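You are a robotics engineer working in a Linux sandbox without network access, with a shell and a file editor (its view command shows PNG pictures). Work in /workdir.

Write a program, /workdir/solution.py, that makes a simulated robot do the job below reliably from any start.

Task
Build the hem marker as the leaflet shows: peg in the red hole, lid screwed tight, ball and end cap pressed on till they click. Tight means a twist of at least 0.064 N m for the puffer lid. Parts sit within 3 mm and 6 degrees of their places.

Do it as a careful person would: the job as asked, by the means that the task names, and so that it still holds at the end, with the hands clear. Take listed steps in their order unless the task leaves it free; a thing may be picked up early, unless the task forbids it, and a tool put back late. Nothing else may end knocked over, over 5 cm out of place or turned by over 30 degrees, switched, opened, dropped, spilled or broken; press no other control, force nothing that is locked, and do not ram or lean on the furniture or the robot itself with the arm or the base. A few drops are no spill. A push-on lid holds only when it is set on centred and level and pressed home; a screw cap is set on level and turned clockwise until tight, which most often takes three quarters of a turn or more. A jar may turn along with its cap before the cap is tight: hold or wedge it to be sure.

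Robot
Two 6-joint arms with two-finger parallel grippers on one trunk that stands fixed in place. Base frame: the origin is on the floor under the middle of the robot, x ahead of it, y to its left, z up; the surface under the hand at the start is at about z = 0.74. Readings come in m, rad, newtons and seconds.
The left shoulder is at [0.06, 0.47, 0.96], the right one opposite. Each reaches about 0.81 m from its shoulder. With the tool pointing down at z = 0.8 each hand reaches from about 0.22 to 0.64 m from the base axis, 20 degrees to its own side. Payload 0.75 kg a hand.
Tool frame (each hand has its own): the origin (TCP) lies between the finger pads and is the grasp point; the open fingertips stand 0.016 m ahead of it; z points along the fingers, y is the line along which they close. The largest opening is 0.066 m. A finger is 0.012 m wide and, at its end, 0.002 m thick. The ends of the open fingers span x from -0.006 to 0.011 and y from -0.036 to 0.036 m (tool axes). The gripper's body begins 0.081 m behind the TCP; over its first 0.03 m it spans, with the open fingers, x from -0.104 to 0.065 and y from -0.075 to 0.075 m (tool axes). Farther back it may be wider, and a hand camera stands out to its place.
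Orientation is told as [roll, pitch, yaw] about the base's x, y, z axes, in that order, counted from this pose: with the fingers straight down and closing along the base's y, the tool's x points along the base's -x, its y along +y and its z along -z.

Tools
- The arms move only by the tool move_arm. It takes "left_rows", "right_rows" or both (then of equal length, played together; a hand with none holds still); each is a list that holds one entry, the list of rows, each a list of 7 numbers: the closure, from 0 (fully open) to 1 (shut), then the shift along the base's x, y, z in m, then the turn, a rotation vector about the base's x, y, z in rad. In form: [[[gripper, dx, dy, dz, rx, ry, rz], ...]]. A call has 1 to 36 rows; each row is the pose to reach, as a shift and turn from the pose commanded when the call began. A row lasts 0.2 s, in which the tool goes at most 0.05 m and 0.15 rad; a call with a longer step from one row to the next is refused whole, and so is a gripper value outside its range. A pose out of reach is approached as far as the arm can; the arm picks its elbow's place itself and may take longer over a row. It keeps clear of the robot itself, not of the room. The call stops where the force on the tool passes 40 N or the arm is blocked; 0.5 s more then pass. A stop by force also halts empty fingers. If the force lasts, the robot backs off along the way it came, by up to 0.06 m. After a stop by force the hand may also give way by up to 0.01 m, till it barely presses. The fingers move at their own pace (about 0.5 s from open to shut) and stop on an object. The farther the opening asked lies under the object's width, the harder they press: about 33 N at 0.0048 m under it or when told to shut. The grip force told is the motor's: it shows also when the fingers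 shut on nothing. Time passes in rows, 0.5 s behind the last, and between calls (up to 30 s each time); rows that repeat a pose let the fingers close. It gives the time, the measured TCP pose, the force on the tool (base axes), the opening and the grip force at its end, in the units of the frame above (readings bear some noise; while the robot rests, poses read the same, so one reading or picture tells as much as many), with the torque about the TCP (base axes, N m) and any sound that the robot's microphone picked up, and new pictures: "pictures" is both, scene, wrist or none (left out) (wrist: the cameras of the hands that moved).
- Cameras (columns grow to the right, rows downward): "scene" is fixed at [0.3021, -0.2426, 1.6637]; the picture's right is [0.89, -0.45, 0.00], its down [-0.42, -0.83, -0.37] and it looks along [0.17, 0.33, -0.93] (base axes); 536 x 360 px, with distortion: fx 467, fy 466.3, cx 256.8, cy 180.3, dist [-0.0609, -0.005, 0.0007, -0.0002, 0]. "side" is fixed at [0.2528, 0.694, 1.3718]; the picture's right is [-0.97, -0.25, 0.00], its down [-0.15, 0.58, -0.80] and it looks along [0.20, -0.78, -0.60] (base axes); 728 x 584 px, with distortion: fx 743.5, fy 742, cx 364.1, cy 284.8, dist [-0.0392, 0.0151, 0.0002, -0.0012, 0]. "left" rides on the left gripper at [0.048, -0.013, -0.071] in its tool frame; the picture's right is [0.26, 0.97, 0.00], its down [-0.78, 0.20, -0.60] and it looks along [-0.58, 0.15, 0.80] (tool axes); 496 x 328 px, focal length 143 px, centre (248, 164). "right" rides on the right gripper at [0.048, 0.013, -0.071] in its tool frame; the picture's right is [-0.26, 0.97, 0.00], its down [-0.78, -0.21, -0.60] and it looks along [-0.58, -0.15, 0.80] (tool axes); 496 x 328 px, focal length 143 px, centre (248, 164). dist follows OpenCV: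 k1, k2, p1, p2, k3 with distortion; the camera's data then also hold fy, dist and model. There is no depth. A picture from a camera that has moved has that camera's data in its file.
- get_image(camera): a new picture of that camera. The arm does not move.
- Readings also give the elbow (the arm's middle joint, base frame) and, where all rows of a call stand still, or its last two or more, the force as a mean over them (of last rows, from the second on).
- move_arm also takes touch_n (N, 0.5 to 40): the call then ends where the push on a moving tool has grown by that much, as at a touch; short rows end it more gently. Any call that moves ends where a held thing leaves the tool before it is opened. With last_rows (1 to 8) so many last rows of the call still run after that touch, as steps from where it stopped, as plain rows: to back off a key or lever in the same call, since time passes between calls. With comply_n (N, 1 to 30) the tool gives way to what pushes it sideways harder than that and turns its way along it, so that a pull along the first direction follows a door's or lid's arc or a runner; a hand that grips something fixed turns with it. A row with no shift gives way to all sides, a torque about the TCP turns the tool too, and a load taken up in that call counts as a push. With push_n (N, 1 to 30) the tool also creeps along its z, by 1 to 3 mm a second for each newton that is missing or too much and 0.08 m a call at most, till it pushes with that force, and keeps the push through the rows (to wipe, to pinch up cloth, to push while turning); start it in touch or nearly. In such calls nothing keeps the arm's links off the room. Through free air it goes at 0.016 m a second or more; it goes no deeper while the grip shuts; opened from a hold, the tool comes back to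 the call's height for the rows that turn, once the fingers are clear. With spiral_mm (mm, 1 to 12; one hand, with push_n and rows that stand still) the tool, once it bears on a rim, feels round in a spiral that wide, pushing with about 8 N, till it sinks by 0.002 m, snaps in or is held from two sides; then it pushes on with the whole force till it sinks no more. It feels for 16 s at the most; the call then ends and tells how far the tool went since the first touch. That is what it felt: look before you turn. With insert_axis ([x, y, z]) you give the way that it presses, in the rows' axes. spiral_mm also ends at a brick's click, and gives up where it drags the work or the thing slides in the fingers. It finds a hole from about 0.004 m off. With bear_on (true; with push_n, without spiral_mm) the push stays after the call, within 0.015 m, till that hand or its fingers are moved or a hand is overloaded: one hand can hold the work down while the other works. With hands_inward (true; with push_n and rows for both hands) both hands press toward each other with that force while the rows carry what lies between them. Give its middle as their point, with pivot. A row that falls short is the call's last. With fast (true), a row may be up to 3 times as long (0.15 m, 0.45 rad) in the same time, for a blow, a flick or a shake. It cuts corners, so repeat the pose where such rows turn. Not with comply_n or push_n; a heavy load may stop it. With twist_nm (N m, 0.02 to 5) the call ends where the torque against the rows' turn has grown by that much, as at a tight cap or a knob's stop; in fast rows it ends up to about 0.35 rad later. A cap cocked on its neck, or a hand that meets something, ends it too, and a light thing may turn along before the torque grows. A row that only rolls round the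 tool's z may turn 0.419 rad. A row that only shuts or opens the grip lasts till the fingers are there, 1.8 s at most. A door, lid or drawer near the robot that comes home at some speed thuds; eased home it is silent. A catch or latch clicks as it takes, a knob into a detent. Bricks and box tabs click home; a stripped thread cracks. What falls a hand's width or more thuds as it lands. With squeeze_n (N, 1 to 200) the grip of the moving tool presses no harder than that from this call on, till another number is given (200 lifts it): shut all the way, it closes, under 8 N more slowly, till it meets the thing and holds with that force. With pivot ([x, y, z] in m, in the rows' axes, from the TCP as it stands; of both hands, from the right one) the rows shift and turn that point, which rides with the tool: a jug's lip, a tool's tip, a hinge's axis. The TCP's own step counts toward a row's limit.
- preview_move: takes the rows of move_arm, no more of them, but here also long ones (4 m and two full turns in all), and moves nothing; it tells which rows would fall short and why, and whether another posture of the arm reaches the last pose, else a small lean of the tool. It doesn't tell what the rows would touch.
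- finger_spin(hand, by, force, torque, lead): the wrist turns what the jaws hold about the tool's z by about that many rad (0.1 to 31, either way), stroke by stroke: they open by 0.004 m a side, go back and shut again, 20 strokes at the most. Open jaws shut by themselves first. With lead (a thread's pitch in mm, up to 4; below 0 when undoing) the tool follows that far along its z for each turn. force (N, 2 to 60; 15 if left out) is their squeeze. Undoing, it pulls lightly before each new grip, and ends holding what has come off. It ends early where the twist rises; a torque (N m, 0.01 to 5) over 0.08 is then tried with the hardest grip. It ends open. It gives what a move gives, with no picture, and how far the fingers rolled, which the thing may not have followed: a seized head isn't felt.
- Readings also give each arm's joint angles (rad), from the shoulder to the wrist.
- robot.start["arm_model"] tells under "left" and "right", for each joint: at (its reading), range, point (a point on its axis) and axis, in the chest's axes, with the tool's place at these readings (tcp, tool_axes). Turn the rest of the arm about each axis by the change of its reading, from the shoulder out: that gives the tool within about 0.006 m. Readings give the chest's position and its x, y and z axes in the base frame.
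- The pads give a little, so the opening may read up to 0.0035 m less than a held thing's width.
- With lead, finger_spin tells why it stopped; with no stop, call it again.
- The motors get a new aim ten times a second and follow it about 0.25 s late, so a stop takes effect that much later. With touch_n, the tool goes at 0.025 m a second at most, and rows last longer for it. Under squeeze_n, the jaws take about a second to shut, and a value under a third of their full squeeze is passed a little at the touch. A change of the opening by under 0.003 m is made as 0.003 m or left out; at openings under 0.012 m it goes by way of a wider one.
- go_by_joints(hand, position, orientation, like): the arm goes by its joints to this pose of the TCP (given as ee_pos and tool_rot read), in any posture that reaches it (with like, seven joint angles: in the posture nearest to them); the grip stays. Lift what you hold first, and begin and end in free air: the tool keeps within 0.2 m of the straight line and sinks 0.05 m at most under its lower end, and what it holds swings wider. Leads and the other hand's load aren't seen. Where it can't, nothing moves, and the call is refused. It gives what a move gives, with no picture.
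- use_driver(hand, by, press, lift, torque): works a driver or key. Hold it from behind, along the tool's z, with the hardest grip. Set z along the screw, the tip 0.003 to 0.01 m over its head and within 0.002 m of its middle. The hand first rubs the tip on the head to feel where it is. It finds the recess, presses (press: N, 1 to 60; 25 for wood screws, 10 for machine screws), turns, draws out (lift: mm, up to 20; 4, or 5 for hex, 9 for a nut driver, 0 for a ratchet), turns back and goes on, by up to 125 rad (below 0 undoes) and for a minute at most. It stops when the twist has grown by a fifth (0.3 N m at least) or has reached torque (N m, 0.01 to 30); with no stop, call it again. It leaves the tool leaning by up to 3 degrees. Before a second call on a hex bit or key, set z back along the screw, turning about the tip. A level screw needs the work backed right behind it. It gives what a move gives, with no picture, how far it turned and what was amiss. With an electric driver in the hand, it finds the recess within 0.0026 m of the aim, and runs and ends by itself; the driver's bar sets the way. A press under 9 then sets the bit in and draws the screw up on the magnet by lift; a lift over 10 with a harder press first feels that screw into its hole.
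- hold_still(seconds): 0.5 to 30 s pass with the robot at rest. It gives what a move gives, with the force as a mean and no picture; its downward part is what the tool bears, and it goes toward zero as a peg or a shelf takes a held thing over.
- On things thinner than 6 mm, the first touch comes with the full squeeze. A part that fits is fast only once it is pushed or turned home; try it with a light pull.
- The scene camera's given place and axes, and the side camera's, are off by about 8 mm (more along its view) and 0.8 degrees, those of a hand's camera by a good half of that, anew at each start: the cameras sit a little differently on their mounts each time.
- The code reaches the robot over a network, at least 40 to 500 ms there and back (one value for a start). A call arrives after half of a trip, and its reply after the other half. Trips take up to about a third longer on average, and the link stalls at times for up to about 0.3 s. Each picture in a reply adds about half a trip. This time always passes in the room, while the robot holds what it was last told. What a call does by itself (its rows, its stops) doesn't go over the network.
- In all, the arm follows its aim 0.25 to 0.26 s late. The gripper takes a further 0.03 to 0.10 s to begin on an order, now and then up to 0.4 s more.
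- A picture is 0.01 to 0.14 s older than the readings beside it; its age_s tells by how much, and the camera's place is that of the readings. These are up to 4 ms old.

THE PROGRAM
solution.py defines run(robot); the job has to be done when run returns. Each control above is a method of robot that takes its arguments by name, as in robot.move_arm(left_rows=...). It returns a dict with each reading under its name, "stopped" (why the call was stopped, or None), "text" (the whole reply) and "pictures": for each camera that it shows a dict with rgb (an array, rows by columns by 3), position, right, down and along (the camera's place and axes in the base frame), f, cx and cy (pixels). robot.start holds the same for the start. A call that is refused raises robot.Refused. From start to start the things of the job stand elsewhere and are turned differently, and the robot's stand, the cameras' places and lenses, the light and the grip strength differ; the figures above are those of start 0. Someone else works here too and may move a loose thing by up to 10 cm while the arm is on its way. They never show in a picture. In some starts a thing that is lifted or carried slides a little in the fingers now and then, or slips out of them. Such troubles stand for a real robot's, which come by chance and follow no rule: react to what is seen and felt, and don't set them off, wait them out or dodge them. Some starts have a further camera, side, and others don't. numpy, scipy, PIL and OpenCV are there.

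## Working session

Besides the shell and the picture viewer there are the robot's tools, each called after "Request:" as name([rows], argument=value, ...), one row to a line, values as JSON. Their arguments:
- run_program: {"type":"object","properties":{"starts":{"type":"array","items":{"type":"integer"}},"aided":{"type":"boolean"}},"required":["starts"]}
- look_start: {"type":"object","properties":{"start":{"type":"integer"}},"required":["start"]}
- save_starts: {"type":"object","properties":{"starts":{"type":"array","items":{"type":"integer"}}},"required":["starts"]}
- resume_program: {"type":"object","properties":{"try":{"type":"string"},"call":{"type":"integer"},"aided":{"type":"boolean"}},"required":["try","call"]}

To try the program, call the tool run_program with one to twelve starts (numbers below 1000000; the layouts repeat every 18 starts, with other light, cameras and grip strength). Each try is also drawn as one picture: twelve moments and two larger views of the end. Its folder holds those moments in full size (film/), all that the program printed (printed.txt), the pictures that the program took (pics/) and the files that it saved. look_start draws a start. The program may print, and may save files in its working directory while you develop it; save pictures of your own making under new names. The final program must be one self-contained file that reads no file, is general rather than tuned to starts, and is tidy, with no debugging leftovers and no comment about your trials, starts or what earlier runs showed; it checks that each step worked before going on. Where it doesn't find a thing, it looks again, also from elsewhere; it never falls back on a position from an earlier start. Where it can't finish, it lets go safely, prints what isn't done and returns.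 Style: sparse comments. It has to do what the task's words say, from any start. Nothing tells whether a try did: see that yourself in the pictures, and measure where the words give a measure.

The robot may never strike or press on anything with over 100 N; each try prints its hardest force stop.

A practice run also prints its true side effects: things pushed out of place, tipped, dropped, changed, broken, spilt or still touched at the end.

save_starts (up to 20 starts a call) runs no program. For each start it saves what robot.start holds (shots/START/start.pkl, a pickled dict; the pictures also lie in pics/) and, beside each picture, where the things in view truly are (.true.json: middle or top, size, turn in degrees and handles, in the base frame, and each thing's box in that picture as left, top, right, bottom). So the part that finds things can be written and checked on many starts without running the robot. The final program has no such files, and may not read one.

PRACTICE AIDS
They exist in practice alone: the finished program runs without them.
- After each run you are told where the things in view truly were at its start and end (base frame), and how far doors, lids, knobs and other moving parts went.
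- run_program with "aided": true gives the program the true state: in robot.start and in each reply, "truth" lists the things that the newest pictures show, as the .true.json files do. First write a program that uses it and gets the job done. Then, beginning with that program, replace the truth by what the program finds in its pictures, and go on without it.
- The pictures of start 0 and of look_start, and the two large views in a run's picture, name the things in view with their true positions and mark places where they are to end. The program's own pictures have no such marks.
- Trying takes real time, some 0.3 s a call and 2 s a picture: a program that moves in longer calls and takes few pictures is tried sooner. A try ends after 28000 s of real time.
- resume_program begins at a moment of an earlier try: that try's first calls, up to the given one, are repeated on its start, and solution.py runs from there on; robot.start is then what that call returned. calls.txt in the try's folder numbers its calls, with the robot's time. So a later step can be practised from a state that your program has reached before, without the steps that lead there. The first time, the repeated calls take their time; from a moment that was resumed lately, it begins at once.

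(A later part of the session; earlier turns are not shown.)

```bash
cd /workdir; cat src/j_skills.py; for f in dev/x_rec.py dev/x_dev.py dev/x_try.py dev/build.py dev/show.py dev/calls.py dev/t7.py dev/t6.py; do echo "#### $f"; cat $f; done
```

```text
# ---------------------------------------------------------------- handling

class Fitter(Planner):
    site = None

    def holder(self, part):
        return next((arm for arm in self.arms if arm.held is part), None)

    def take(self, arm, part, T, grasp):
        part.put(T)
        self.park(self.other(arm))
        self.travel(arm, T @ grasp.T @ at(0, 0, -45), min(grasp.width + 26 * MM, FULL_WIDTH))
        for back in (45, 18):
            if back < 45:
                self.glide(arm, part.world() @ grasp.T @ at(0, 0, -back), pace=0.3)
            self.look(arm.side)
            change = gap(T, part.world())
            if not part.known or norm(change[:3]) > 0.02 or norm(change[3:]) > 0.3:
                raise Trouble(f'the {part.name} is not where it was')
        arm.closure = 1 - opening(grasp.width) / FULL_WIDTH
        self.glide(arm, part.world() @ grasp.T, rest=2, free=False)
        self.grip(arm, 0, squeeze_n=200)
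        if abs(arm.width + 1.5 * MM - grasp.width) > 4 * MM:
            self.withdraw(arm, opening(max(grasp.width, arm.width)))
            part.loosen(part.sliding(8, 15))
            raise Trouble(f'the grip on the {part.name} missed')
        arm.held, arm.grasp = part, grasp
        part.attach(arm.hand)
        self.centre(arm)
        part.loosen(part.play((1.2, 0.4, 1.2), (1, 3, 1), arm.hand.T[:3, :3], apply(part.world(), grasp.point)), afresh=True)

    def pick(self, arm, part, T, grasp):
        self.take(arm, part, T, grasp)
        self.glide(arm, shifted(arm.hand.T, EZ * 0.03), pace=0.25)
        self.check_hold(arm)

    @staticmethod
    def centre(arm):
        """Moves the held part as the closing fingers do."""
        part, grasp = arm.held, arm.grasp
        point = apply(part.T, grasp.point)
        if not part.kind.round:
            part.T = turned(part.T, rotvec(swing(part.T[:3, :3] @ grasp.T[:3, 1], EY)), point)
        part.T = shifted(part.T, -EY * point[1])

    def check_hold(self, arm, *cameras):
        """Finds anew how the part sits in the fingers."""
        part = arm.held
        if arm.width < arm.grasp.width / 2:
            self.let_go(arm)
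            part.known, part.lying = False, part.kind.rests
            raise Trouble(f'the {part.name} slipped out of the fingers')
        part.loosen(part.play((0.8, 0.15, 0.8), (0.3, 2, 0.3), arm.hand.T[:3, :3], apply(part.world(), arm.grasp.point)))
        self.look(arm.side, *cameras)

    def let_go(self, arm):
        part, arm.held = arm.held, None
        part.attach(None)

    def withdraw(self, arm, width):
        self.grip(arm, width)
        self.glide(arm, arm.hand.T @ at(0, 0, -42), pace=0.25)

    def put(self, arm, T):
        part = arm.held
        self.park(self.other(arm))
        self.travel(arm, shifted(T, EZ * 0.03) @ inv(part.T))
        self.check_hold(arm)
        self.glide(arm, shifted(T, -EZ * MM) @ inv(part.T), rest=2, free=False)
        self.leave(arm)

    def drag(self, arm, grasp, T):
        foot = self.parts['foot']
        self.take(arm, foot, foot.world(), grasp)
        goal = T @ inv(foot.T)
        self.glide(arm, goal, pace=0.3, free=False)
        miss = offset(arm.hand.T, goal)
        if norm(miss[:2]) > 4 * MM or abs(miss[5]) > 3 * DEG:
            self.glide(arm, shifted(turned(goal, EZ * miss[5], goal[:3, 3]), miss[:3] * (1, 1, 0)), free=False)
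        self.glide(arm, arm.hand.T, free=False)
        self.leave(arm)

    def site_foot(self, mates):
        """Drags the foot to where the remaining steps can be reached."""
        foot, site = self.parts['foot'], None
        for _ in range(7):
            site, drag = self.choose_drag(mates, site)
            if drag:
                self.drag(*drag)
            miss = gap(site, foot.world())
            if norm(miss[:3]) < 0.012 and norm(miss[3:]) < 8 * DEG:
                break
        self.site = foot.world()

    def leave(self, arm):
        """Lets go of a part that touches the table."""
        part = arm.held
        self.let_go(arm)
        T = part.world()
        rest = part.kind.rest(T[2, :3] if not part.kind.round else (-np.hypot(*T[2, :2]), 0, T[2, 2]))
        up = rest[2, :3] if not part.kind.round or abs(rest[2, 2]) > 0.99 else np.r_[unit(T[2, :2]) * -rest[2, 0], rest[2, 2]]
        part.put(part.kind.laid(turned(T, rotvec(swing(T[:3, :3] @ up, EZ)), part.centre())))
        part.loosen(part.sliding(3, 5), afresh=True)
        if part.kind.round and abs(rest[2, 2]) < 0.9:
            part.loosen(part.play(0, 4, pivot=apply(part.world(), part.kind.weight_centre)))
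        part.lying = part.kind.rests[:1 if part.name == 'foot' else None]
        self.withdraw(arm, opening(arm.grasp.width))
        self.look(arm.side)

    def standing(self, mate, spin):
        """How the part stands to its place: the sideways miss of its tip, how far it is out, and its slant."""
        T, home = self.parts[mate.name].world(), self.parts[mate.host].world() @ mate.home
        way, miss = home[:3, :3] @ mate.way, apply(T, mate.tip) - apply(home, mate.tip)
        slant = rotvec(swing(home[:3, 2], T[:3, 2])) if self.parts[mate.name].kind.round else offset(home, T)[3:]
        return miss - way * (miss @ way), -miss @ way, slant

    def tool_for(self, arm, mate, spin, out):
        return self.parts[mate.host].world() @ mate.pose(out) @ spin @ inv(arm.held.T)

    def watch(self, arm, mate, eye):
        host = self.parts[mate.host]
        host.loosen(host.play(0.3, 0.2, pivot=apply(host.world() @ mate.pose(mate.depth), mate.tip)))
        self.check_hold(arm, *([eye.side] if eye else []))
        if not (host.placed() and self.parts['foot'].sure):
            raise Trouble(f'the {host.name} is not where it was')

    def advance(self, arm, mate, spin, out, **options):
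        """Shifts the held part to a depth on its line."""
        side, now, _ = self.standing(mate, spin)
        way = self.parts[mate.host].world()[:3, :3] @ mate.home[:3, :3] @ mate.way
        return self.shift(arm, way * (now - out) - side, apply(arm.held.world(), mate.tip), **options)

    def fit(self, arm, mate, spin):
        part, eye = arm.held, self.other(arm)
        self.park(eye)
        self.travel(arm, self.tool_for(arm, mate, spin, mate.depth + 0.02))
        self.watch(arm, mate, None)
        lookout = self.choose_lookout(arm, mate, spin)
        if lookout is None:
            eye = None
        else:
            self.travel(eye, lookout, FULL_WIDTH)
        self.watch(arm, mate, eye)
        self.glide(arm, self.tool_for(arm, mate, spin, mate.depth + 6 * MM))
        self.watch(arm, mate, eye)
        self.enter(arm, mate, spin, eye)
        while self.standing(mate, spin)[1] > mate.drop + 0.012:
            out = max(self.standing(mate, spin)[1] - 0.025, mate.drop + 0.004)
            self.glide(arm, self.tool_for(arm, mate, spin, out), free=False)
            self.watch(arm, mate, eye)
            self.tell('deeper', mate)
            if self.standing(mate, spin)[1] > out + 0.006:
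                raise Trouble(f'the {part.name} sticks')
        self.advance(arm, mate, spin, mate.drop or -2 * MM, free=False)
        self.watch(arm, mate, eye)
        self.tell('home', mate)
        if part.name in ('ball', 'cap'):
            clicks = self.clicks
            for _ in range(6):
                if self.clicks == clicks:
                    reply = self.shift(arm, -3 * MM * EZ, free=False)
                    self.tell('press %s' % arm.force, mate)
        self.let_go(arm)
        self.withdraw(arm, arm.grasp.width + 9 * MM)
        part.attach(self.parts[mate.host])
        part.T = mate.home @ spin
        part.loosen(part.play((0.3, 0.3, 3), 0.7, part.world()[:3, :3]), afresh=True)
        self.look(arm.side, *([eye.side] if eye else []))
        self.tell('free', mate)

    def enter(self, arm, mate, spin, eye):
        for attempt in range(12):
            if norm(self.standing(mate, spin)[2]) > 1.0 * DEG:
                self.glide(arm, self.tool_for(arm, mate, spin, mate.depth + 3 * MM))
            for _ in range(5):
                self.advance(arm, mate, spin, mate.depth + 1.5 * MM)
                side, out, _ = self.standing(mate, spin)
                if norm(side) < 0.35 * MM and out < mate.depth + 2.5 * MM:
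                    break
            self.watch(arm, mate, eye)
            self.tell('aligned', mate)
            if norm(self.standing(mate, spin)[0]) > 0.8 * MM:
                continue
            self.advance(arm, mate, spin, mate.depth - 4 * MM, free=False)
            self.tell('pushed', mate)
            self.watch(arm, mate, eye)
            self.tell('seen', mate)
            if self.standing(mate, spin)[1] < mate.depth - 2.2 * MM:
                return
            self.glide(arm, self.tool_for(arm, mate, spin, mate.depth + 4 * MM), free=False)
            self.watch(arm, mate, eye)
        raise Trouble(f'the {mate.name} does not go in')

    def tell(self, what, mate):
        pass

    def bring(self, mate):
        """One move of a part towards its place; tells whether it has arrived."""
        part, foot = self.parts[mate.name], self.parts['foot']
        arm = self.holder(part)
        if not (arm and foot.known and foot.sure):
            self.overview()
            self.locate(foot)
        if not arm:
            if self.site is None or norm(gap(self.site, foot.world())[:3]) > 0.015:
                self.site_foot(MATES[MATES.index(mate):])
            self.locate(part)
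            cost, arm, T, grasp = self.choose_pick(mate)
            if np.isinf(cost):
                self.site = None
                raise Trouble(f'no way to take the {part.name}')
            self.pick(arm, part, T, grasp)
        costs, spins = self.fit_costs(arm, mate, [arm.hold()])
        cost, T = self.choose_place(arm, mate) if costs.min() > REGRASP + 0.5 else (np.inf, None)
        if cost < costs.min():
            self.put(arm, T)
            return False
        if np.isinf(costs.min()):
            raise Trouble(f'no way on with the {part.name}')
        self.fit(arm, mate, spins[costs.argmin()])
        return True
#### dev/x_rec.py
import pickle, time
class Recorder:
    def __init__(s,robot):
        s.robot,s.Refused,s.start,s.n=robot,robot.Refused,robot.start,0; s.file=open('log.pkl','wb'); s.truth={}; s.keep('start',{},robot.start)
    def keep(s,name,kw,o):
        for t in o.get('truth') or []: s.truth[t['name']]=t
        pickle.dump((s.n,name,kw,{**o,'pictures':{c:{k:v for k,v in p.items() if k!='rgb'} for c,p in o.get('pictures',{}).items()}}),s.file); s.file.flush(); s.last=o; s.clock=o.get('clock',s.__dict__.get('clock'))
    def __getattr__(s,name):
        def call(**kw):
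            s.n+=1; o=getattr(s.robot,name)(**kw); s.keep(name,kw,o); return o
        return call
#### dev/x_dev.py
import os, sys, types, io, traceback
if __name__ not in sys.modules or sys.modules[__name__].__dict__ is not globals():
    _m=types.ModuleType(__name__); _m.__dict__.update(globals()); sys.modules[__name__]=_m
NM={'foot':'marker foot','rule':'marker rule','peg':'height peg','slider':'marker slider','puffer':'chalk puffer','cartridge':'chalk cartridge','lid':'puffer lid','ball':'puffer ball','cap':'end cap','leaflet':'hem marker leaflet','rest':'rule rest'}
np.set_printoptions(suppress=True, precision=1, linewidth=200)
_LOG=[None]
def log(*a):
    if _LOG[0] is None: _LOG[0]=open('dev.txt','w')
    print(*a,file=_LOG[0],flush=True)
def save_state(w,tag):
    class P(pickle.Pickler):
        def persistent_id(s,o):
            if isinstance(o,Kind): return ('kind',next(n for n,p in w.parts.items() if p.kind is o))
            if isinstance(o,type) and o.__module__==__name__: return ('cls',o.__name__)
    state={k:v for k,v in vars(w).items() if k not in('robot','views','outlines')}
    with open(f'state_{w.robot.n}.pkl','wb') as f: P(f).dump(state)
    log('STATE',w.robot.n,tag)
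def load_state(path,cls,robot):
    kinds=make_kinds()
    class U(pickle.Unpickler):
        def persistent_load(s,k): return kinds[k[1]] if k[0]=='kind' else globals()[k[1]]
    w=cls.__new__(cls); vars(w).update(U(open(path,'rb')).load()); w.robot=robot; w.views=[]; w.outlines=[]
    return w
def overlay(view,outlines,s=2,g=0.7):
    im=cv2.resize(view.rgb.clip(0,255),None,fx=s,fy=s,interpolation=cv2.INTER_CUBIC).clip(0,255); im=(255*(im/255.)**g).astype(np.uint8)
    for o in outlines:
        if o.view is view:
            o.place(o.body.world()); uv=np.round(o.uv*s+(s-1)/2).astype(int); hit=(np.abs(o.misses()[0])<0.9)&(o.trust>0.25*o.weight)
            im[uv[:,1].clip(0,len(im)-1),uv[:,0].clip(0,im.shape[1]-1)]=np.where(hit[:,None],(0,255,255),(255,0,255))
    return im[...,::-1]
def dev(base):
  class Dev(base):
    def look(s,*names):
        super().look(*names)
        for n,v in zip(names,s.views): cv2.imwrite(f'look_{s.robot.n:03d}_{n}.png',overlay(v,s.outlines))
        log(s.robot.n,'look',*[n[0] for n in names],' '.join('%s %.2f/%d'%(n[:3],*s.seen(p)) for n,p in s.parts.items() if s.seen(p)[1]>15),*['MISSING '+p.name for p in s.loose() if not p.known])
    def tell(s,what,mate):
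        side,out,slant=s.standing(mate,None)
        log(s.robot.n,'  ',mate.name,what,'side',side*1e3,'past entry %.1f'%((mate.depth-out)*1e3),'out %.1f'%(out*1e3),'slant',slant/DEG)
    def note(s,reply,*a,**k):
        t=reply['text']
        if reply['stopped'] or any(x in t for x in('click','thud','crack','sound','hear')): log(s.robot.n,'REPLY',reply['stopped'],[l for l in t.split('\n') if any(x in l for x in('click','thud','crack','sound','hear'))])
        return super().note(reply,*a,**k)
    def pick(s,arm,part,T,g):
        log(s.robot.n,'PICK',part.name,arm.side,'z',(T@g.T)[:3,2].round(1),'at',T[:3,3]*1e3,'t %.0f cpu %.0f'%(s.robot.clock,time.process_time())); super().pick(arm,part,T,g)
        log(s.robot.n,'held',gap(g.T,inv(part.T))*np.r_[[1e3]*3,[1/DEG]*3],'width %.1f'%(arm.width*1e3))
    def put(s,arm,T):
        log(s.robot.n,'PUT',arm.held.name,T[:3,3]*1e3,'up',T[2,:3]); super().put(arm,T)
    def fit(s,arm,mate,*a):
        log(s.robot.n,'FIT',mate.name); super().fit(arm,mate,*a)
    def drag(s,arm,g,T):
        f=lambda T:'%d,%d,%d'%(T[0,3]*1e3,T[1,3]*1e3,heading(T[:,0])/DEG)
        log(s.robot.n,'DRAG',arm.side,f(s.parts['foot'].world()),'->',f(T)); super().drag(arm,g,T); log('   got',f(s.parts['foot'].world()))
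    def bring(s,mate):
        save_state(s,mate.name); return super().bring(mate)
  return Dev
#### dev/x_try.py
RESUME=None; UPTO=8
def run(robot):
    r=Recorder(robot)
    if RESUME: w=load_state(RESUME,dev(Fitter),r); r.n=int(RESUME.split('_')[-1][:-4])
    else: w=dev(Fitter)(r); w.survey()
    try:
        troubles=0
        for m in MATES[:UPTO]:
            while w.parts[m.name].parent is not w.parts[m.host]:
                try: w.bring(m)
                except Trouble as t:
                    log(r.n,'TROUBLE',t); troubles+=1
                    if troubles>2 or any(a.held for a in w.arms) and 'where' not in str(t): raise
        save_state(w,'end')
    except Exception:
        log(traceback.format_exc()); print(traceback.format_exc().splitlines()[-1])
#### dev/build.py
import glob,sys,os
mods=sys.argv[1] if len(sys.argv)>1 else None
src=''.join(open(f).read() for f in sorted(glob.glob('/workdir/src/*.py')) if not mods or mods=='all' or os.path.basename(f)[0] in mods)
for extra in sys.argv[2:]: src+='\n\n'+open(extra).read()
open('/workdir/solution.py','w').write(src); print(src.count('\n'),'lines')
#### dev/show.py
import sys,glob,cv2,numpy as np
run=glob.glob('/workdir/runs/'+sys.argv[1])[0]; z=float(sys.argv[2]); ims=[]
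for a in sys.argv[3:]:
    a=a.split('@'); box=[int(x) for x in a[1].split(',')] if len(a)>1 else None
    for f in sorted(glob.glob(f'{run}/look_{int(a[0].rstrip("lrs")):03d}_{a[0][-1] if a[0][-1] in "lrs" else ""}*.png')):
        im=cv2.imread(f)
        if box: im=cv2.warpAffine(im,np.array([[1,0,box[2]-2*box[0]],[0,1,box[2]-2*box[1]]],float),(2*box[2],2*box[2]))
        im=cv2.resize(im,None,fx=z,fy=z,interpolation=cv2.INTER_AREA if z<1 else cv2.INTER_NEAREST); cv2.putText(im,f.split('look_')[1][:-4],(3,14),0,0.5,(0,255,255)); ims.append(im)
h,w=max(i.shape[0] for i in ims),max(i.shape[1] for i in ims); c=max(1,min(len(ims),1500//w)); W=np.zeros((-(-len(ims)//c)*h,c*w,3),np.uint8)
for k,im in enumerate(ims): W[k//c*h:k//c*h+im.shape[0],k%c*w:k%c*w+im.shape[1]]=im
cv2.imwrite('/workdir/v/a.png',W)
#### dev/calls.py
import sys; sys.path.insert(0,'/workdir/dev')
from lib import *
d,L=read_log(sys.argv[1]); a,b=int(sys.argv[2]),int(sys.argv[3]); np.set_printoptions(precision=1); names=sys.argv[4:]; last={}
for n,m,kw,o in L:
    tr=''
    for t in o.get('truth') or []:
        if any(x in t['name'].split()[-1] for x in names) and t!=last.get(t['name']): tr+=' | %s %s %d %s'%(t['name'].split()[-1],(np.array(t['centre'])*1e3).astype(int),t['yaw'],t.get('tilt')); last[t['name']]=t
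    if a<=n<=b and (m!='get_image' or tr):
        s=next((k[:-5] for k in kw if k.endswith('_rows') and k!='last_rows'),kw.get('hand'))
        if s: r=np.array(kw[s+'_rows'][0]) if m=='move_arm' else np.zeros((1,7)); print(n,s[0],len(r),'g%.2f'%r[-1,0],r[-1,1:4]*1e3,'->',np.array(o[s+'_ee_pos'])*1e3,'w%.1f'%(o[s+'_width']*1e3),'F',np.array(o.get(s+'_mean force',o[s+'_wrist_force'])).round(),o['stopped'] or '',tr)
        else: print(n,m,tr)
#### dev/t7.py
from t6 import *
def dry(w,part,mate):
    out=part.name[:4]+':'
    for k in range(5):
        c,arm,T,g=w.choose_pick(mate)
        if not np.isfinite(c): return out+'INF'
        out+='%s%d'%(arm.side[0].upper(),round(np.arccos(-(T@g.T)[2,2])/DEG)); arm.held,arm.grasp=part,g; part.parent=arm.hand; part.T=inv(g.T)
        f=w.fit_costs(arm,mate,[arm.hold()])[0].min() if mate else np.inf
        pc,T=w.choose_place(arm,mate) if f>3 else (np.inf,None)
        arm.held=None
        if f<=pc and np.isfinite(f): return out+'(%.1f)'%c
        if T is None: return out+'STUCK'
        part.parent=None; part.T=T; out+='>'
    return out+'LOOP'
for i in map(int,sys.argv[1:] or range(18)):
    w=layout(i); P=w.parts; t=time.process_time()
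    if not P['leaflet'].known: P['leaflet'].known=True; P['leaflet'].T=frame((0.68,0,TABLE))
    f=lambda T:'%d,%d,%d'%(T[0,3]*1e3,T[1,3]*1e3,heading(T[:,0])/DEG); out=[f(P['foot'].world())]; site=None
    for k in range(7):
        site,drag=w.choose_drag(MATES,site)
        if not drag: break
        P['foot'].put(drag[2]); out.append(drag[0].side[0].upper()+'>'+f(drag[2]))
        if np.allclose(site,drag[2]): break
    out.append('[%.0f %.0fs]'%(w.score,time.process_time()-t))
    for m in MATES:
        part=P[m.name]; out.append(dry(w,part,m)); part.parent=P[m.host]; part.T=m.home
        if m.name=='lid': out.append('turn %.1f'%min(w.stroke_costs(a,part)[1].min() for a in w.arms))
    print(i,' '.join(out),'%.0fs'%(time.process_time()-t),flush=True)
#### dev/t6.py
import pickle
from t_survey import *
class R:
    def __init__(s,i): s.start=pickle.load(open(f'/workdir/shots/{i}/start.pkl','rb')); s.truth=shots_truth(i)
    def get_image(s,camera): return {'pictures':{camera:s.start['pictures'][camera]}}
def layout(i,cls=None):
    w=(cls or Planner)(R(i)); v=w.view('scene'); w.ground=Ground(v)
    for n,p in w.parts.items():
        t=w.robot.truth.get(NM[n])
        if t: p.T=truepose(G,n,t); p.known=True
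        else: print('no',n)
    return w
if __name__=='__main__':
  ims=[]
  for i in range(18):
    w=layout(i); im=np.full((450*2,250*2,3),255,np.uint8); s=500
    im[cv2.resize(w.ground.top.T.astype(np.uint8),None,fx=2,fy=2)>0]=(190,220,190)
    for n,p in w.parts.items():
        if p.known:
            for pc in p.kind.shape:
                if isinstance(pc,Solid):
                    X=apply(p.world(),pc.points); uv=((X[:,:2]-Ground.CORNER)*s).round().astype(np.int32)
                    cv2.fillConvexPoly(im,cv2.convexHull(uv),{'white':(255,255,255),'navy':(40,60,130),'wood':(200,170,90),'brass':(230,200,0),'red':(220,0,0),'steel':(150,150,150),'black':(0,0,0),'sky':(60,140,255),'orange':(255,110,0)}[pc.colour] if n!='leaflet' else (170,170,170))
    for y in (-.47,.47): cv2.circle(im,(30,int((y+.9)*s)),int(.58*s),(255,0,255))
    im=np.ascontiguousarray(im[255:645,120:350][::-1,::-1].transpose(1,0,2)); cv2.putText(im,str(i),(3,14),0,0.5,(0,0,0)); ims.append(im)
  sheet(ims,4,'/workdir/v/a.png')
```

```bash
cd /workdir; python3 dev/build.py all dev/x_rec.py dev/x_dev.py dev/x_try.py; cat dev/lib.py | head -80; cat dev/truth.py
```

```text
1964 lines
import sys,glob,pickle,json,os
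sys.path.insert(0,'/workdir/dev')
from sheet import *
def load(*mods):
    G={}
    for f in sorted(glob.glob('/workdir/src/*.py')):
        if not mods or os.path.basename(f)[0] in mods: exec(compile(open(f).read(),f,'exec'),G)
    return G
np.set_printoptions(suppress=True, precision=2, linewidth=180)
def draw(G,view,box=None,s=3,g=0.6,targets=False,bodies=None):
    x0,y0,x1,y1=box or (0,0,*view.size)
    M=np.array([[s,0,-s*x0+(s-1)/2],[0,s,-s*y0+(s-1)/2]],float)
    im=gam(np.clip(cv2.warpAffine(view.rgb,M,(int((x1-x0)*s),int((y1-y0)*s)),flags=cv2.INTER_CUBIC),0,255),g).copy()
    for b in bodies or view.bodies:
        o=G['Outline'](view,b,spacing=2.0)
        for uv,r in zip(o.uv,o.rim):
            u,v=np.round(M@np.r_[uv,1]).astype(int)
            cv2.rectangle(im,(u,v),(u+(s>2),v+(s>2)),((255,0,255) if r else (255,255,0)) if b.fitted else (0,255,255),-1)
    return im
def ba(G,views,free,P,names,make,radius,sig=2.0,P0=None,noise=0.6):
    """make(P)->dict of shapes; body.name keys into it. one linearisation."""
    S=make(P)
    for v in views:
        for b in v.bodies: b.shape=S[b.name]
    outs=[G['Outline'](v,b) for v in views for b in v.bodies if b.fitted]
    for o in outs: o.snap(radius)
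    D=[]
    for n in names:
        S2=make({**P,n:P[n]+0.01}); D.append({k:[(p2.points-p1.points)/0.01 for p1,p2 in zip(S[k],S2[k])] for k in S})
    act={k:[j for j,d in enumerate(D) if any(np.abs(x).max()>0 for x in d[k])] for k in S}
    slot={p:6*k for k,p in enumerate(free)}; n0=6*len(free); N=n0+len(names)
    H=np.zeros((N,N)); b=np.zeros(N); tot=[]
    for p,k in slot.items():
        H[k:k+6,k:k+6]+=p.info; b[k:k+6]-=p.info@G['gap'](p.mean,p.T)
    for j,n in enumerate(names):
        s=sig[n] if isinstance(sig,dict) else sig
        H[n0+j,n0+j]+=1/s**2; b[n0+j]-=(P[n]-(P0 or P)[n])/s**2
    for o in outs:
        if not o.trust.any(): continue
        last=G['Pose'](np.eye(4),1,1); ch=o.body.chain; o.body.chain=ch+[last]
        miss,sl=o.equations(); o.body.chain=ch
        w=o.trust/(1+(miss/(0.6*radius))**2)**2/noise**2/(1+o.trust.sum()/200)
        tot.append(np.abs(miss[o.trust>0.3]))
        cols=[];J=[]
        for p,s in sl.items():
            if p in slot: cols+=range(slot[p],slot[p]+6); J.append(s)
        g=sl[last][:,:3]; e=o.rows[:,12:14].astype(int); t=o.rows[:,14:15]
        for j in act[o.body.name]:
            dX=np.zeros((len(g),3))
            for k,d in enumerate(D[j][o.body.name]):
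                i=o.piece==k; dX[i]=d[e[i,0]]*(1-t[i])+d[e[i,1]]*t[i]
            cols.append(n0+j); J.append((g*dX).sum(1)[:,None])
        J=np.hstack(J); H[np.ix_(cols,cols)]+=J.T@(J*w[:,None]); b[cols]-=J.T@(w*miss)
    Hi=np.linalg.inv(H); x=Hi@b
    for p,k in slot.items(): p.T=G['nudge'](p.T,x[k:k+6])
    for j,n in enumerate(names): P[n]+=x[n0+j]
    tot=np.concatenate(tot)
    return np.median(tot),dict(zip(names,np.sqrt(np.diag(Hi)[n0:])))
def read_log(run):
    d=glob.glob(f'/workdir/runs/{run}')[0]; out=[]
    with open(d+'/log.pkl','rb') as f:
        while True:
            try: out.append(pickle.load(f))
            except EOFError: break
    return d,out
class Replay:
    class Refused(Exception): pass
    def __init__(s,run):
        s.dir,s.log=read_log(run); s.k=0; s.truth={}; s.files={}
        todo={c:sorted(glob.glob(f'{s.dir}/pics/*_{c}.png'),key=lambda f:int(os.path.basename(f).split('_')[0])) for c in('scene','side','left','right')}
        for n,m,kw,o in s.log:
            for c in o['pictures']: s.files[n,c]=todo[c].pop(0) if todo[c] else None
        s.start=s.next()
    def next(s,name=None):
        n,m,kw,o=s.log[s.k]; s.k+=1; s.n=n; s.kw=kw; s.name=m
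        assert name in(None,m),(n,name,m)
        for t in o.get('truth') or []: s.truth[t['name']]=t
        return {**o,'pictures':{c:{**p,'rgb':cv2.imread(s.files[n,c])[...,::-1]} for c,p in o['pictures'].items()}}
    def __getattr__(s,name): return lambda **kw:s.next(name)
import glob,json,numpy as np,cv2
NM={'foot':'marker foot','rule':'marker rule','peg':'height peg','slider':'marker slider','puffer':'chalk puffer','cartridge':'chalk cartridge','lid':'puffer lid','ball':'puffer ball','cap':'end cap','leaflet':'hem marker leaflet','rest':'rule rest'}
MID={'foot':(0,0,20),'rule':(0,0,99),'peg':(0,0,21.5),'slider':(31.5,0,21),'puffer':(10.5,0,22),'cartridge':(0,0,22),'lid':(0,0,14.5),'ball':(0,0,25),'cap':(0,0,8),'leaflet':(96.5,0,133),'rest':(0,0,7)}
def shots_truth(i):
    T={}
    for f in glob.glob(f'/workdir/shots/{i}/pics/*.true.json'):
        for x in json.load(open(f))['things']: T[x['name']]=x
    return T
def err(part,T):
    t=T.get(NM[part.name])
    if t is None: return np.zeros(4)
    W=part.world(); d=(W[:3,:3]@np.array(MID[part.name])*1e-3+W[:3,3]-t['centre'])*1e3
    yaw=np.degrees(np.arctan2(W[1,0],W[0,0]))
    if part.name=='ball': yaw=np.degrees(np.arctan2(-W[1,2],-W[0,2]))-90
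    return np.r_[d,0 if part.kind.round and part.name!='ball' else (yaw-t['yaw']+180)%360-180]
def overlay(G,view,outlines,box=None,s=2,g=0.6):
    x0,y0,x1,y1=box or (0,0,*view.size)
    M=np.array([[s,0,-s*x0+(s-1)/2],[0,s,-s*y0+(s-1)/2]],float)
    im=np.clip(cv2.warpAffine(view.rgb,M,(int(round((x1-x0)*s)),int(round((y1-y0)*s))),flags=cv2.INTER_CUBIC),0,255); im=(255*(im/255.)**g).astype(np.uint8).copy()
    for o in outlines:
        if o.view is view:
            o.place(o.body.world()); uv=np.round(o.uv@M[:,:2].T+M[:,2]).astype(int); hit=(np.abs(o.misses()[0])<0.9)&(o.trust>0.25*o.weight)|(not o.trust.any())
            for (u,v),h in zip(uv.tolist(),hit): cv2.rectangle(im,(u,v),(u+(s>2.5),v+(s>2.5)),(0,255,255) if h else (255,0,255),-1)
    return im
def truepose(G,n,t):
    turn,frame=G['turn'],G['frame']; R=turn([0,0,np.radians(t['yaw'])])
    if n in('leaflet','rest'): R=R@turn([0,0,np.pi/2])
    if n=='rule': R=R@turn([-np.pi/2,0,0])
    if n=='ball': R=R@turn([np.pi/2,0,0])@turn([np.radians(20),0,0])
    T=frame(np.array(t['centre'])-R@np.array(MID[n])*1e-3,R)
    if n=='ball': T=frame(np.array(t['centre'])*[1,1,0]+[0,0,0.7603]-R@np.array([0,0,.031])+R[:,2]*[.006,.006,0],R)
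    if n not in('rule','ball'): T[2,3]=0.74
    return T
```

Request:
run_program(starts=[13,1], aided=true)

```text
start 13: the program ran to its end; ended at 453 s after 290 calls; force stops 0; side effects: marker peg is still touched; picture: runs/015_start13/film.png
truly, at the start (base frame, m): marker foot middle [0.466, -0.092, 0.76], turned -85.0 degrees; marker rule middle [0.335, -0.069, 0.76], turned 173.0 degrees; height peg middle [0.355, 0.159, 0.761], turned -46.0 degrees; marker slider middle [0.462, 0.184, 0.761], turned 11.0 degrees; chalk puffer middle [0.371, -0.216, 0.762], turned -51.0 degrees; chalk cartridge middle [0.511, -0.244, 0.762], turned 162.0 degrees; puffer lid middle [0.454, -0.213, 0.754], turned -93.0 degrees; puffer ball middle [0.376, -0.305, 0.759], turned 130.0 degrees; end cap middle [0.393, 0.017, 0.748], turned 40.0 degrees; rule rest middle [0.336, -0.065, 0.747], turned -97.0 degrees; hem marker leaflet middle [0.648, 0.052, 0.873], turned -90.0 degrees; largest tulle tier middle [0.48, -0.46, 0.796], turned 90.0 degrees; neck ruff middle [0.295, -0.445, 0.745], turned 90.0 degrees; model bodice middle [0.284, -0.545, 0.78], turned -90.0 degrees
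truly, at the end (base frame, m): marker foot middle [0.466, -0.092, 0.76], turned -85.0 degrees; marker rule middle [0.465, -0.072, 0.845], turned -85.0 degrees; height peg middle [0.437, -0.076, 0.819], turned -85.0 degrees; marker slider middle [0.462, 0.184, 0.761], turned 11.0 degrees; chalk puffer middle [0.371, -0.216, 0.762], turned -51.0 degrees; chalk cartridge middle [0.511, -0.244, 0.762], turned 162.0 degrees; puffer lid middle [0.454, -0.213, 0.754], turned -93.0 degrees; puffer ball middle [0.376, -0.305, 0.759], turned 130.0 degrees; end cap middle [0.393, 0.017, 0.748], turned 40.0 degrees; rule rest middle [0.336, -0.065, 0.747], turned -97.0 degrees; hem marker leaflet middle [0.648, 0.052, 0.873], turned -90.0 degrees; largest tulle tier middle [0.48, -0.46, 0.796], turned 90.0 degrees; neck ruff middle [0.295, -0.445, 0.745], turned 90.0 degrees
<run_path>.Trouble: the peg does not go in

start 1: the program ran to its end; ended at 348 s after 161 calls; force stops 0; side effects: marker peg is still touched; picture: runs/015_start1/film.png
truly, at the start (base frame, m): marker foot middle [0.484, 0.044, 0.76], turned -60.0 degrees; marker rule middle [0.324, 0.097, 0.76], turned -180.0 degrees; height peg middle [0.393, 0.273, 0.761], turned 26.0 degrees; marker slider middle [0.469, 0.192, 0.761], turned -35.0 degrees; chalk puffer middle [0.421, -0.132, 0.762], turned 152.0 degrees; chalk cartridge middle [0.505, -0.085, 0.762], turned 79.0 degrees; puffer lid middle [0.514, -0.217, 0.754], turned -175.0 degrees; puffer ball middle [0.444, -0.213, 0.759], turned 160.0 degrees; end cap middle [0.355, -0.109, 0.748], turned -77.0 degrees; rule rest middle [0.324, 0.101, 0.747], turned -90.0 degrees; hem marker leaflet middle [0.67, 0.027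, 0.873], turned -90.0 degrees; neck ruff middle [0.295, -0.395, 0.745], turned 90.0 degrees; largest tulle tier middle [0.48, -0.41, 0.796], turned 90.0 degrees
truly, at the end (base frame, m): marker foot middle [0.422, 0.024, 0.76], turned -122.0 degrees; marker rule middle [0.432, 0.041, 0.845], turned -122.0 degrees; height peg middle [0.394, 0.159, 0.78], turned -39.0 degrees; marker slider middle [0.469, 0.192, 0.761], turned -35.0 degrees; chalk puffer middle [0.421, -0.132, 0.762], turned 152.0 degrees; chalk cartridge middle [0.505, -0.085, 0.762], turned 79.0 degrees; puffer lid middle [0.514, -0.217, 0.754], turned -175.0 degrees; puffer ball middle [0.444, -0.213, 0.759], turned 160.0 degrees; end cap middle [0.355, -0.109, 0.748], turned -77.0 degrees; rule rest middle [0.324, 0.101, 0.747], turned -90.0 degrees; model bodice middle [0.284, -0.495, 0.78], turned -90.0 degrees; hem marker leaflet middle [0.67, 0.027, 0.873], turned -90.0 degrees; satin sash middle [0.28, -0.58, 0.754], turned 90.0 degrees; neck finial middle [0.355, -0.555, 0.753], turned 90.0 degrees; neck ruff middle [0.295, -0.395, 0.745], turned 90.0 degrees; largest tulle tier middle [0.48, -0.41, 0.796], turned 90.0 degrees
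truly, parts that move: door lever turns from 0 (shut) to 40 (open) degrees: -0 at the start, -0 to -0 on the way, -0 at the end
<run_path>.Trouble: no way on with the peg
```

```bash
cd /workdir; cat runs/015_start13/dev.txt | cut -c1-220 | head -150
```

```text
11 look l rul 0.87/272 peg 0.93/38 sli 0.91/153
13 look l foo 0.83/151 rul 0.81/37 peg 0.89/53 sli 0.93/235 puf 0.92/55 lid 0.89/22 cap 0.84/16
22 look r foo 0.96/204 rul 1.00/255 peg 0.90/65 sli 0.93/75 puf 0.96/137 car 0.95/21 lid 0.95/41 bal 0.98/53 cap 0.96/23
24 look r foo 0.99/256 rul 0.97/74 peg 0.99/20 sli 0.97/90 puf 0.98/167 car 0.95/32 lid 0.96/60
26 look s foo 0.94/197 rul 0.78/127 peg 0.60/21 sli 0.83/99 puf 0.85/72 lid 0.98/28 bal 0.92/29
STATE 26 rule
27 look s foo 0.95/197 rul 0.79/123 peg 0.61/21 sli 0.82/99 puf 0.87/72 lid 0.99/28 bal 0.90/29
27 PICK rule right z [ 0.   0.1 -1. ] at [347.7  30.6 759.8] t 56 cpu 15
29 look r foo 0.92/657 rul 0.98/191 puf 0.93/65 bal 0.55/27
31 look r foo 0.93/456 rul 0.96/266 puf 0.94/90 bal 0.47/21
35 look r foo 0.91/672 rul 0.97/256 car 1.00/28
35 held [ 0.9  0.1  0.3 -0.1 -0.1 -0.3] width 19.0
35 FIT rule
38 look r rul 0.94/259
41 look r l foo 0.91/406 rul 0.91/377 car 1.00/26 lid 0.95/49 cap 0.96/66
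44 look r l foo 0.93/399 rul 0.88/403 car 1.00/26 lid 0.93/47 cap 0.99/64
49 look r l foo 0.93/380 rul 0.94/386 car 0.97/26 lid 0.94/47 cap 0.98/64
49    rule aligned side [-0.2  0.   0. ] past entry -0.6 out 35.6 slant [-1.2  0.9 -0.2]
50    rule pushed side [ 0.7  2.1 -0. ] past entry 0.5 out 34.5 slant [ 0.5 -0.4 -0.2]
52 look r l foo 0.93/379 rul 0.90/395 car 0.98/26 lid 0.91/47 bal 0.46/16 cap 1.00/64
52    rule seen side [ 0.5  2.  -0. ] past entry 0.6 out 34.4 slant [ 0.4 -0.1 -0.2]
55 look r l foo 0.93/389 rul 0.90/399 car 1.00/27 lid 0.95/47 cap 0.98/64
62 look r l foo 0.94/384 rul 0.92/390 car 1.00/27 lid 0.91/47 bal 0.37/15 cap 1.00/64
62    rule aligned side [ 0.6 -0.1  0. ] past entry -1.0 out 36.0 slant [-0.9  0.4  0.4]
63    rule pushed side [ 3.   2.1 -0. ] past entry -0.9 out 35.9 slant [-0.1 -0.5 -0.2]
65 look r l foo 0.94/382 rul 0.91/389 car 1.00/27 lid 0.91/47 cap 0.97/64
65    rule seen side [ 3.   2.2 -0. ] past entry -0.5 out 35.5 slant [-0.  -0.5 -0.3]
68 look r l foo 0.95/391 rul 0.90/400 car 1.00/27 lid 0.92/47 bal 0.47/15 cap 0.94/65
75 look r l foo 0.93/376 rul 0.88/391 car 1.00/27 lid 0.92/45 bal 0.59/15 cap 1.00/64
75    rule aligned side [ 0.1  2.  -0. ] past entry -0.1 out 35.1 slant [ 0.2 -0.2 -0. ]
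82 look r l foo 0.96/387 rul 0.92/395 car 1.00/27 lid 0.90/45 bal 0.44/16 cap 0.98/66
82    rule aligned side [ 0.3 -1.3  0. ] past entry -1.1 out 36.1 slant [-0.7  0.   0.1]
89 look r l foo 0.95/387 rul 0.88/403 car 0.97/27 lid 0.85/45 bal 0.45/16 cap 0.97/66
89    rule aligned side [ 1.4 -0.7  0. ] past entry -0.7 out 35.7 slant [ 0.4 -0.7  0.1]
95 look r l foo 0.94/384 rul 0.87/404 car 0.95/27 lid 0.89/45 bal 0.51/16 cap 0.97/66
95    rule aligned side [ 0.1  0.4 -0. ] past entry -0.5 out 35.5 slant [ 0.5 -0.5  0.2]
96    rule pushed side [ 0.3  0.4 -0. ] past entry 4.4 out 30.6 slant [ 0.1 -0.4  0.3]
98 look r l foo 0.92/374 rul 0.88/392 car 0.97/27 lid 0.90/45 bal 0.63/16 cap 0.97/66
98    rule seen side [-0.4  0.3 -0. ] past entry 4.4 out 30.6 slant [-0.   0.   0.3]
101 look r l foo 0.93/508 rul 0.87/362 car 1.00/67 lid 0.91/47 bal 0.54/16 cap 0.90/66
101    rule deeper side [-0.4 -0.1 -0. ] past entry 28.2 out 6.8 slant [-0.2  0.3  0.1]
104 look r l foo 0.92/538 rul 0.87/360 car 0.97/80 lid 0.90/47 bal 0.56/16 cap 0.85/66
104    rule home side [-0.4 -0.2 -0. ] past entry 33.6 out 1.4 slant [-0.4  0.4 -0.6]
108 look r l foo 0.95/647 rul 0.89/391 car 1.00/98 lid 0.85/121 bal 0.59/16 cap 0.71/67
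108    rule free side [-0.1 -0.2  0. ] past entry 33.9 out 1.1 slant [ 0.   0.  -0.3]
STATE 108 peg
112 look s foo 0.90/181 rul 0.95/66 peg 0.64/21 sli 0.81/99 puf 0.84/72 lid 0.99/28 bal 0.90/30
112 PICK peg left z [ 0.  -0.7 -0.7] at [355.5 161.3 740. ] t 183 cpu 27
114 look l foo 0.89/75 rul 0.83/104 peg 0.97/83 sli 0.98/315 puf 0.86/42 lid 1.00/16 cap 0.90/18
116 look l foo 0.95/67 rul 0.89/124 peg 0.91/101 sli 0.94/277 puf 0.93/40 lid 0.88/16 cap 0.91/15
120 look l peg 0.81/97 sli 0.90/357 puf 0.93/23
120 held [-0.6 -0.1  1.7 -0.1  0.1 -0.2] width 14.6
120 PUT peg [426.5 127.  740. ] up [0. 0. 1.]
123 look l peg 0.82/98 sli 0.94/122
127 look l foo 0.92/64 peg 0.92/86 sli 0.94/84
STATE 127 peg
129 look s foo 0.90/181 rul 0.97/65 peg 0.76/22 sli 0.82/99 puf 0.87/72 lid 0.99/28 bal 0.89/30
129 PICK peg left z [ 0.7  0.  -0.7] at [431. 130. 740.] t 232 cpu 33
131 look l foo 0.92/269 peg 0.92/84 sli 0.86/95 cap 0.74/48
133 look l foo 0.98/175 peg 0.94/102 sli 0.96/71
137 look l foo 0.87/143 peg 0.89/92 sli 0.94/190
137 held [ 1.9  0.2  2.4  0.7 -1.1 -0.7] width 14.6
137 PUT peg [376.8 198.9 747.7] up [1. 0. 0.]
140 look l peg 0.84/96 sli 0.97/347
144 look l peg 0.77/88 sli 0.91/525
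STATE 144 peg
146 look s foo 0.91/181 rul 0.97/65 peg 0.82/25 sli 0.83/99 puf 0.85/72 lid 0.99/28 bal 0.90/30
146 PICK peg left z [ 0.   0.1 -1. ] at [377.7 200.4 747.8] t 274 cpu 35
148 look l peg 0.86/91 sli 0.91/408 puf 0.91/80 cap 0.89/25
150 look l peg 0.72/113 sli 0.81/456 puf 0.99/36 cap 0.88/28
154 look l peg 0.90/106 sli 0.92/447
154 held [-2.1  0.  -1.4 -0.1 -0.3  0.6] width 14.7
154 FIT peg
158 look l foo 0.91/381 rul 0.87/128 peg 0.91/103 puf 0.89/41 car 0.96/27 lid 0.98/60 bal 0.76/16
161 look l r foo 0.93/791 rul 0.92/403 peg 0.94/153 puf 0.92/41 car 0.98/72 lid 0.95/164 bal 0.89/17
164 look l r foo 0.91/828 rul 0.96/376 peg 0.94/145 puf 1.00/28 car 1.00/44 lid 0.99/164 bal 0.95/17
171 look l r foo 0.91/806 rul 0.91/387 peg 0.89/136 puf 0.94/17 car 1.00/44 lid 0.96/163 bal 0.90/16
171    peg aligned side [ 0.1 -1.1  0.5] past entry -0.8 out 25.0 slant [-0.1  0.8 -0.9]
179 look l r foo 0.92/826 rul 0.94/396 peg 0.90/135 car 1.00/44 lid 0.94/163 bal 0.95/15
179    peg aligned side [-0.   0.3 -1. ] past entry -0.7 out 24.9 slant [-0.   0.2 -0.1]
186 look l r foo 0.91/851 rul 0.94/375 peg 0.82/146 car 1.00/44 lid 0.97/163 bal 0.95/16
186    peg aligned side [-0.   0.4 -0.3] past entry -1.6 out 25.8 slant [ 0.1 -1.1  1.3]
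187    peg pushed side [ 0.  -0.3 -0.5] past entry 1.3 out 22.9 slant [ 0.1 -1.1  0.6]
189 look l r foo 0.92/852 rul 0.91/379 peg 0.90/129 car 0.98/44 lid 0.97/163
189    peg seen side [ 0.  -0.1 -0.6] past entry 0.6 out 23.6 slant [ 0.2 -1.8  0.2]
192 look l r foo 0.94/828 rul 0.86/371 peg 0.84/137 puf 0.95/22 car 1.00/44 lid 0.95/164 bal 1.00/16
199 look l r foo 0.92/797 rul 0.89/372 peg 0.88/138 puf 0.86/15 car 1.00/45 lid 0.97/164 bal 0.97/15
199    peg aligned side [ 0.  -0.2  0.7] past entry -0.6 out 24.8 slant [ 0.  -0.2 -0.8]
200    peg pushed side [ 0.1 -1.  -0.7] past entry 1.3 out 22.9 slant [-0.   0.  -1.8]
202 look l r foo 0.92/855 rul 0.76/336 peg 0.90/130 puf 0.86/15 car 1.00/45 lid 0.97/164 bal 0.95/16
202    peg seen side [ 0.  -0.3 -0.5] past entry 0.4 out 23.8 slant [ 0.1 -0.8 -1.5]
205 look l r foo 0.94/821 rul 0.87/371 peg 0.88/136 puf 0.94/17 car 1.00/45 lid 0.97/164 bal 1.00/17
212 look l r foo 0.92/846 rul 0.87/317 peg 0.86/139 car 1.00/45 lid 0.96/163 bal 0.81/15
212    peg aligned side [-0.   0.4 -0.3] past entry -1.1 out 25.3 slant [ 0.1 -1.   0.3]
213    peg pushed side [ 0.1 -0.5 -0.4] past entry 1.7 out 22.5 slant [ 0.1 -0.8 -0.4]
215 look l r foo 0.93/854 rul 0.70/322 peg 0.91/129 car 1.00/45 lid 0.98/163
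215    peg seen side [ 0.  -0.3 -0.5] past entry 0.5 out 23.7 slant [ 0.2 -1.6 -0.8]
218 look l r foo 0.87/823 rul 0.87/316 peg 0.85/136 puf 1.00/15 car 1.00/45 lid 0.98/164 bal 1.00/15
224 look l r foo 0.91/829 rul 0.87/318 peg 0.87/135 car 0.98/45 lid 0.96/163 bal 0.95/15
224    peg aligned side [-0.1  0.4 -0.3] past entry -1.7 out 25.9 slant [-0.   0.2  0.6]
225    peg pushed side [ 0.1 -0.4 -0.9] past entry 1.5 out 22.7 slant [-0.   0.3 -0.4]
227 look l r foo 0.91/833 rul 0.74/321 peg 0.87/127 car 1.00/45 lid 0.98/163
227    peg seen side [ 0.  -0.4 -1. ] past entry 0.5 out 23.7 slant [-0.   0.3 -1. ]
230 look l r foo 0.91/830 rul 0.87/312 peg 0.93/137 car 1.00/45 lid 0.98/164
237 look l r foo 0.89/840 rul 0.90/317 peg 0.85/139 car 1.00/45 lid 0.97/163
237    peg aligned side [ 0.  -0.3 -0.5] past entry -2.5 out 26.7 slant [ 0.1 -0.9  0.1]
238    peg pushed side [ 0.2 -1.5 -0.8] past entry 1.0 out 23.2 slant [ 0.1 -0.8 -0.9]
240 look l r foo 0.91/844 rul 0.57/320 peg 0.85/128 car 1.00/45 lid 0.99/163
240    peg seen side [ 0.2 -1.7 -1.2] past entry 0.2 out 24.0 slant [ 0.1 -0.8 -1.4]
243 look l r foo 0.87/833 rul 0.90/315 peg 0.82/136 car 1.00/45 lid 0.96/163
250 look l r foo 0.94/833 rul 0.88/313 peg 0.93/135 car 1.00/45 lid 0.98/163
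250    peg aligned side [ 0.3 -2.   0.3] past entry -1.1 out 25.3 slant [-0.   0.2 -0.4]
257 look l r foo 0.88/847 rul 0.88/322 peg 0.78/137 car 0.98/45 lid 0.98/163
257    peg aligned side [ 0.  -0.  -0.9] past entry -1.7 out 25.9 slant [ 0.1 -1.  -0.8]
264 look l r foo 0.91/833 rul 0.90/315 peg 0.78/136 car 1.00/45 lid 0.98/163
264    peg aligned side [-0.   0.  -0.1] past entry -2.3 out 26.5 slant [-0.1  0.5 -0.4]
265    peg pushed side [ 0.4 -3.4 -0.8] past entry 0.4 out 23.8 slant [ 0.  -0.3 -1.3]
267 look l r foo 0.91/797 rul 0.83/317 peg 0.85/134 car 1.00/45 lid 0.97/163
267    peg seen side [ 0.4 -3.  -0.7] past entry -0.4 out 24.6 slant [ 0.1 -1.1 -0.4]
270 look l r foo 0.90/834 rul 0.89/314 peg 0.86/137 car 1.00/45 lid 0.98/162
277 look l r foo 0.88/828 rul 0.88/317 peg 0.83/138 car 1.00/45 lid 0.95/162 bal 0.92/16
277    peg aligned side [-0.1  0.5  0.3] past entry -2.6 out 26.8 slant [ 0.  -0.1  0.7]
278    peg pushed side [ 0.2 -1.6 -1.2] past entry 0.9 out 23.3 slant [-0.   0.  -0.4]
280 look l r foo 0.92/820 rul 0.61/318 peg 0.88/128 car 1.00/45 lid 0.98/163
280    peg seen side [ 0.2 -2.  -1.3] past entry -0.1 out 24.3 slant [ 0.  -0.3 -0.8]
283 look l r foo 0.87/826 rul 0.88/315 peg 0.79/138 car 1.00/45 lid 0.98/163
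290 look l r foo 0.94/860 rul 0.88/317 peg 0.89/135 car 1.00/45 lid 0.98/163
290    peg aligned side [-0.1  0.4 -1.2] past entry -1.5 out 25.7 slant [-0.  0. -0.]
290 TROUBLE the peg does not go in
Traceback (most recent call last):
  File "solution.py", line 1958, in run
    try: w.bring(m)
         ~~~~~~~^^^
  File "solution.py", line 1945, in bring
    save_state(s,mate.name); return super().bring(mate)
                                    ~~~~~~~~~~~~~^^^^^^
  File "solution.py", line 1874, in bring
    self.fit(arm, mate, spins[costs.argmin()])
    ~~~~~~~~^^^^^^^^^^^^^^^^^^^^^^^^^^^^^^^^^^
  File "solution.py", line 1940, in fit
    log(s.robot.n,'FIT',mate.name); super().fit(arm,mate,*a)
                                    ~~~~~~~~~~~^^^^^^^^^^^^^
  File "solution.py", line 1800, in fit
    self.enter(arm, mate, spin, eye)
    ~~~~~~~~~~^^^^^^^^^^^^^^^^^^^^^^
  File "solution.py", line 1846, in enter
    raise Trouble(f'the {mate.name} does not go in')
<run_path>.Trouble: the peg does not go in
```

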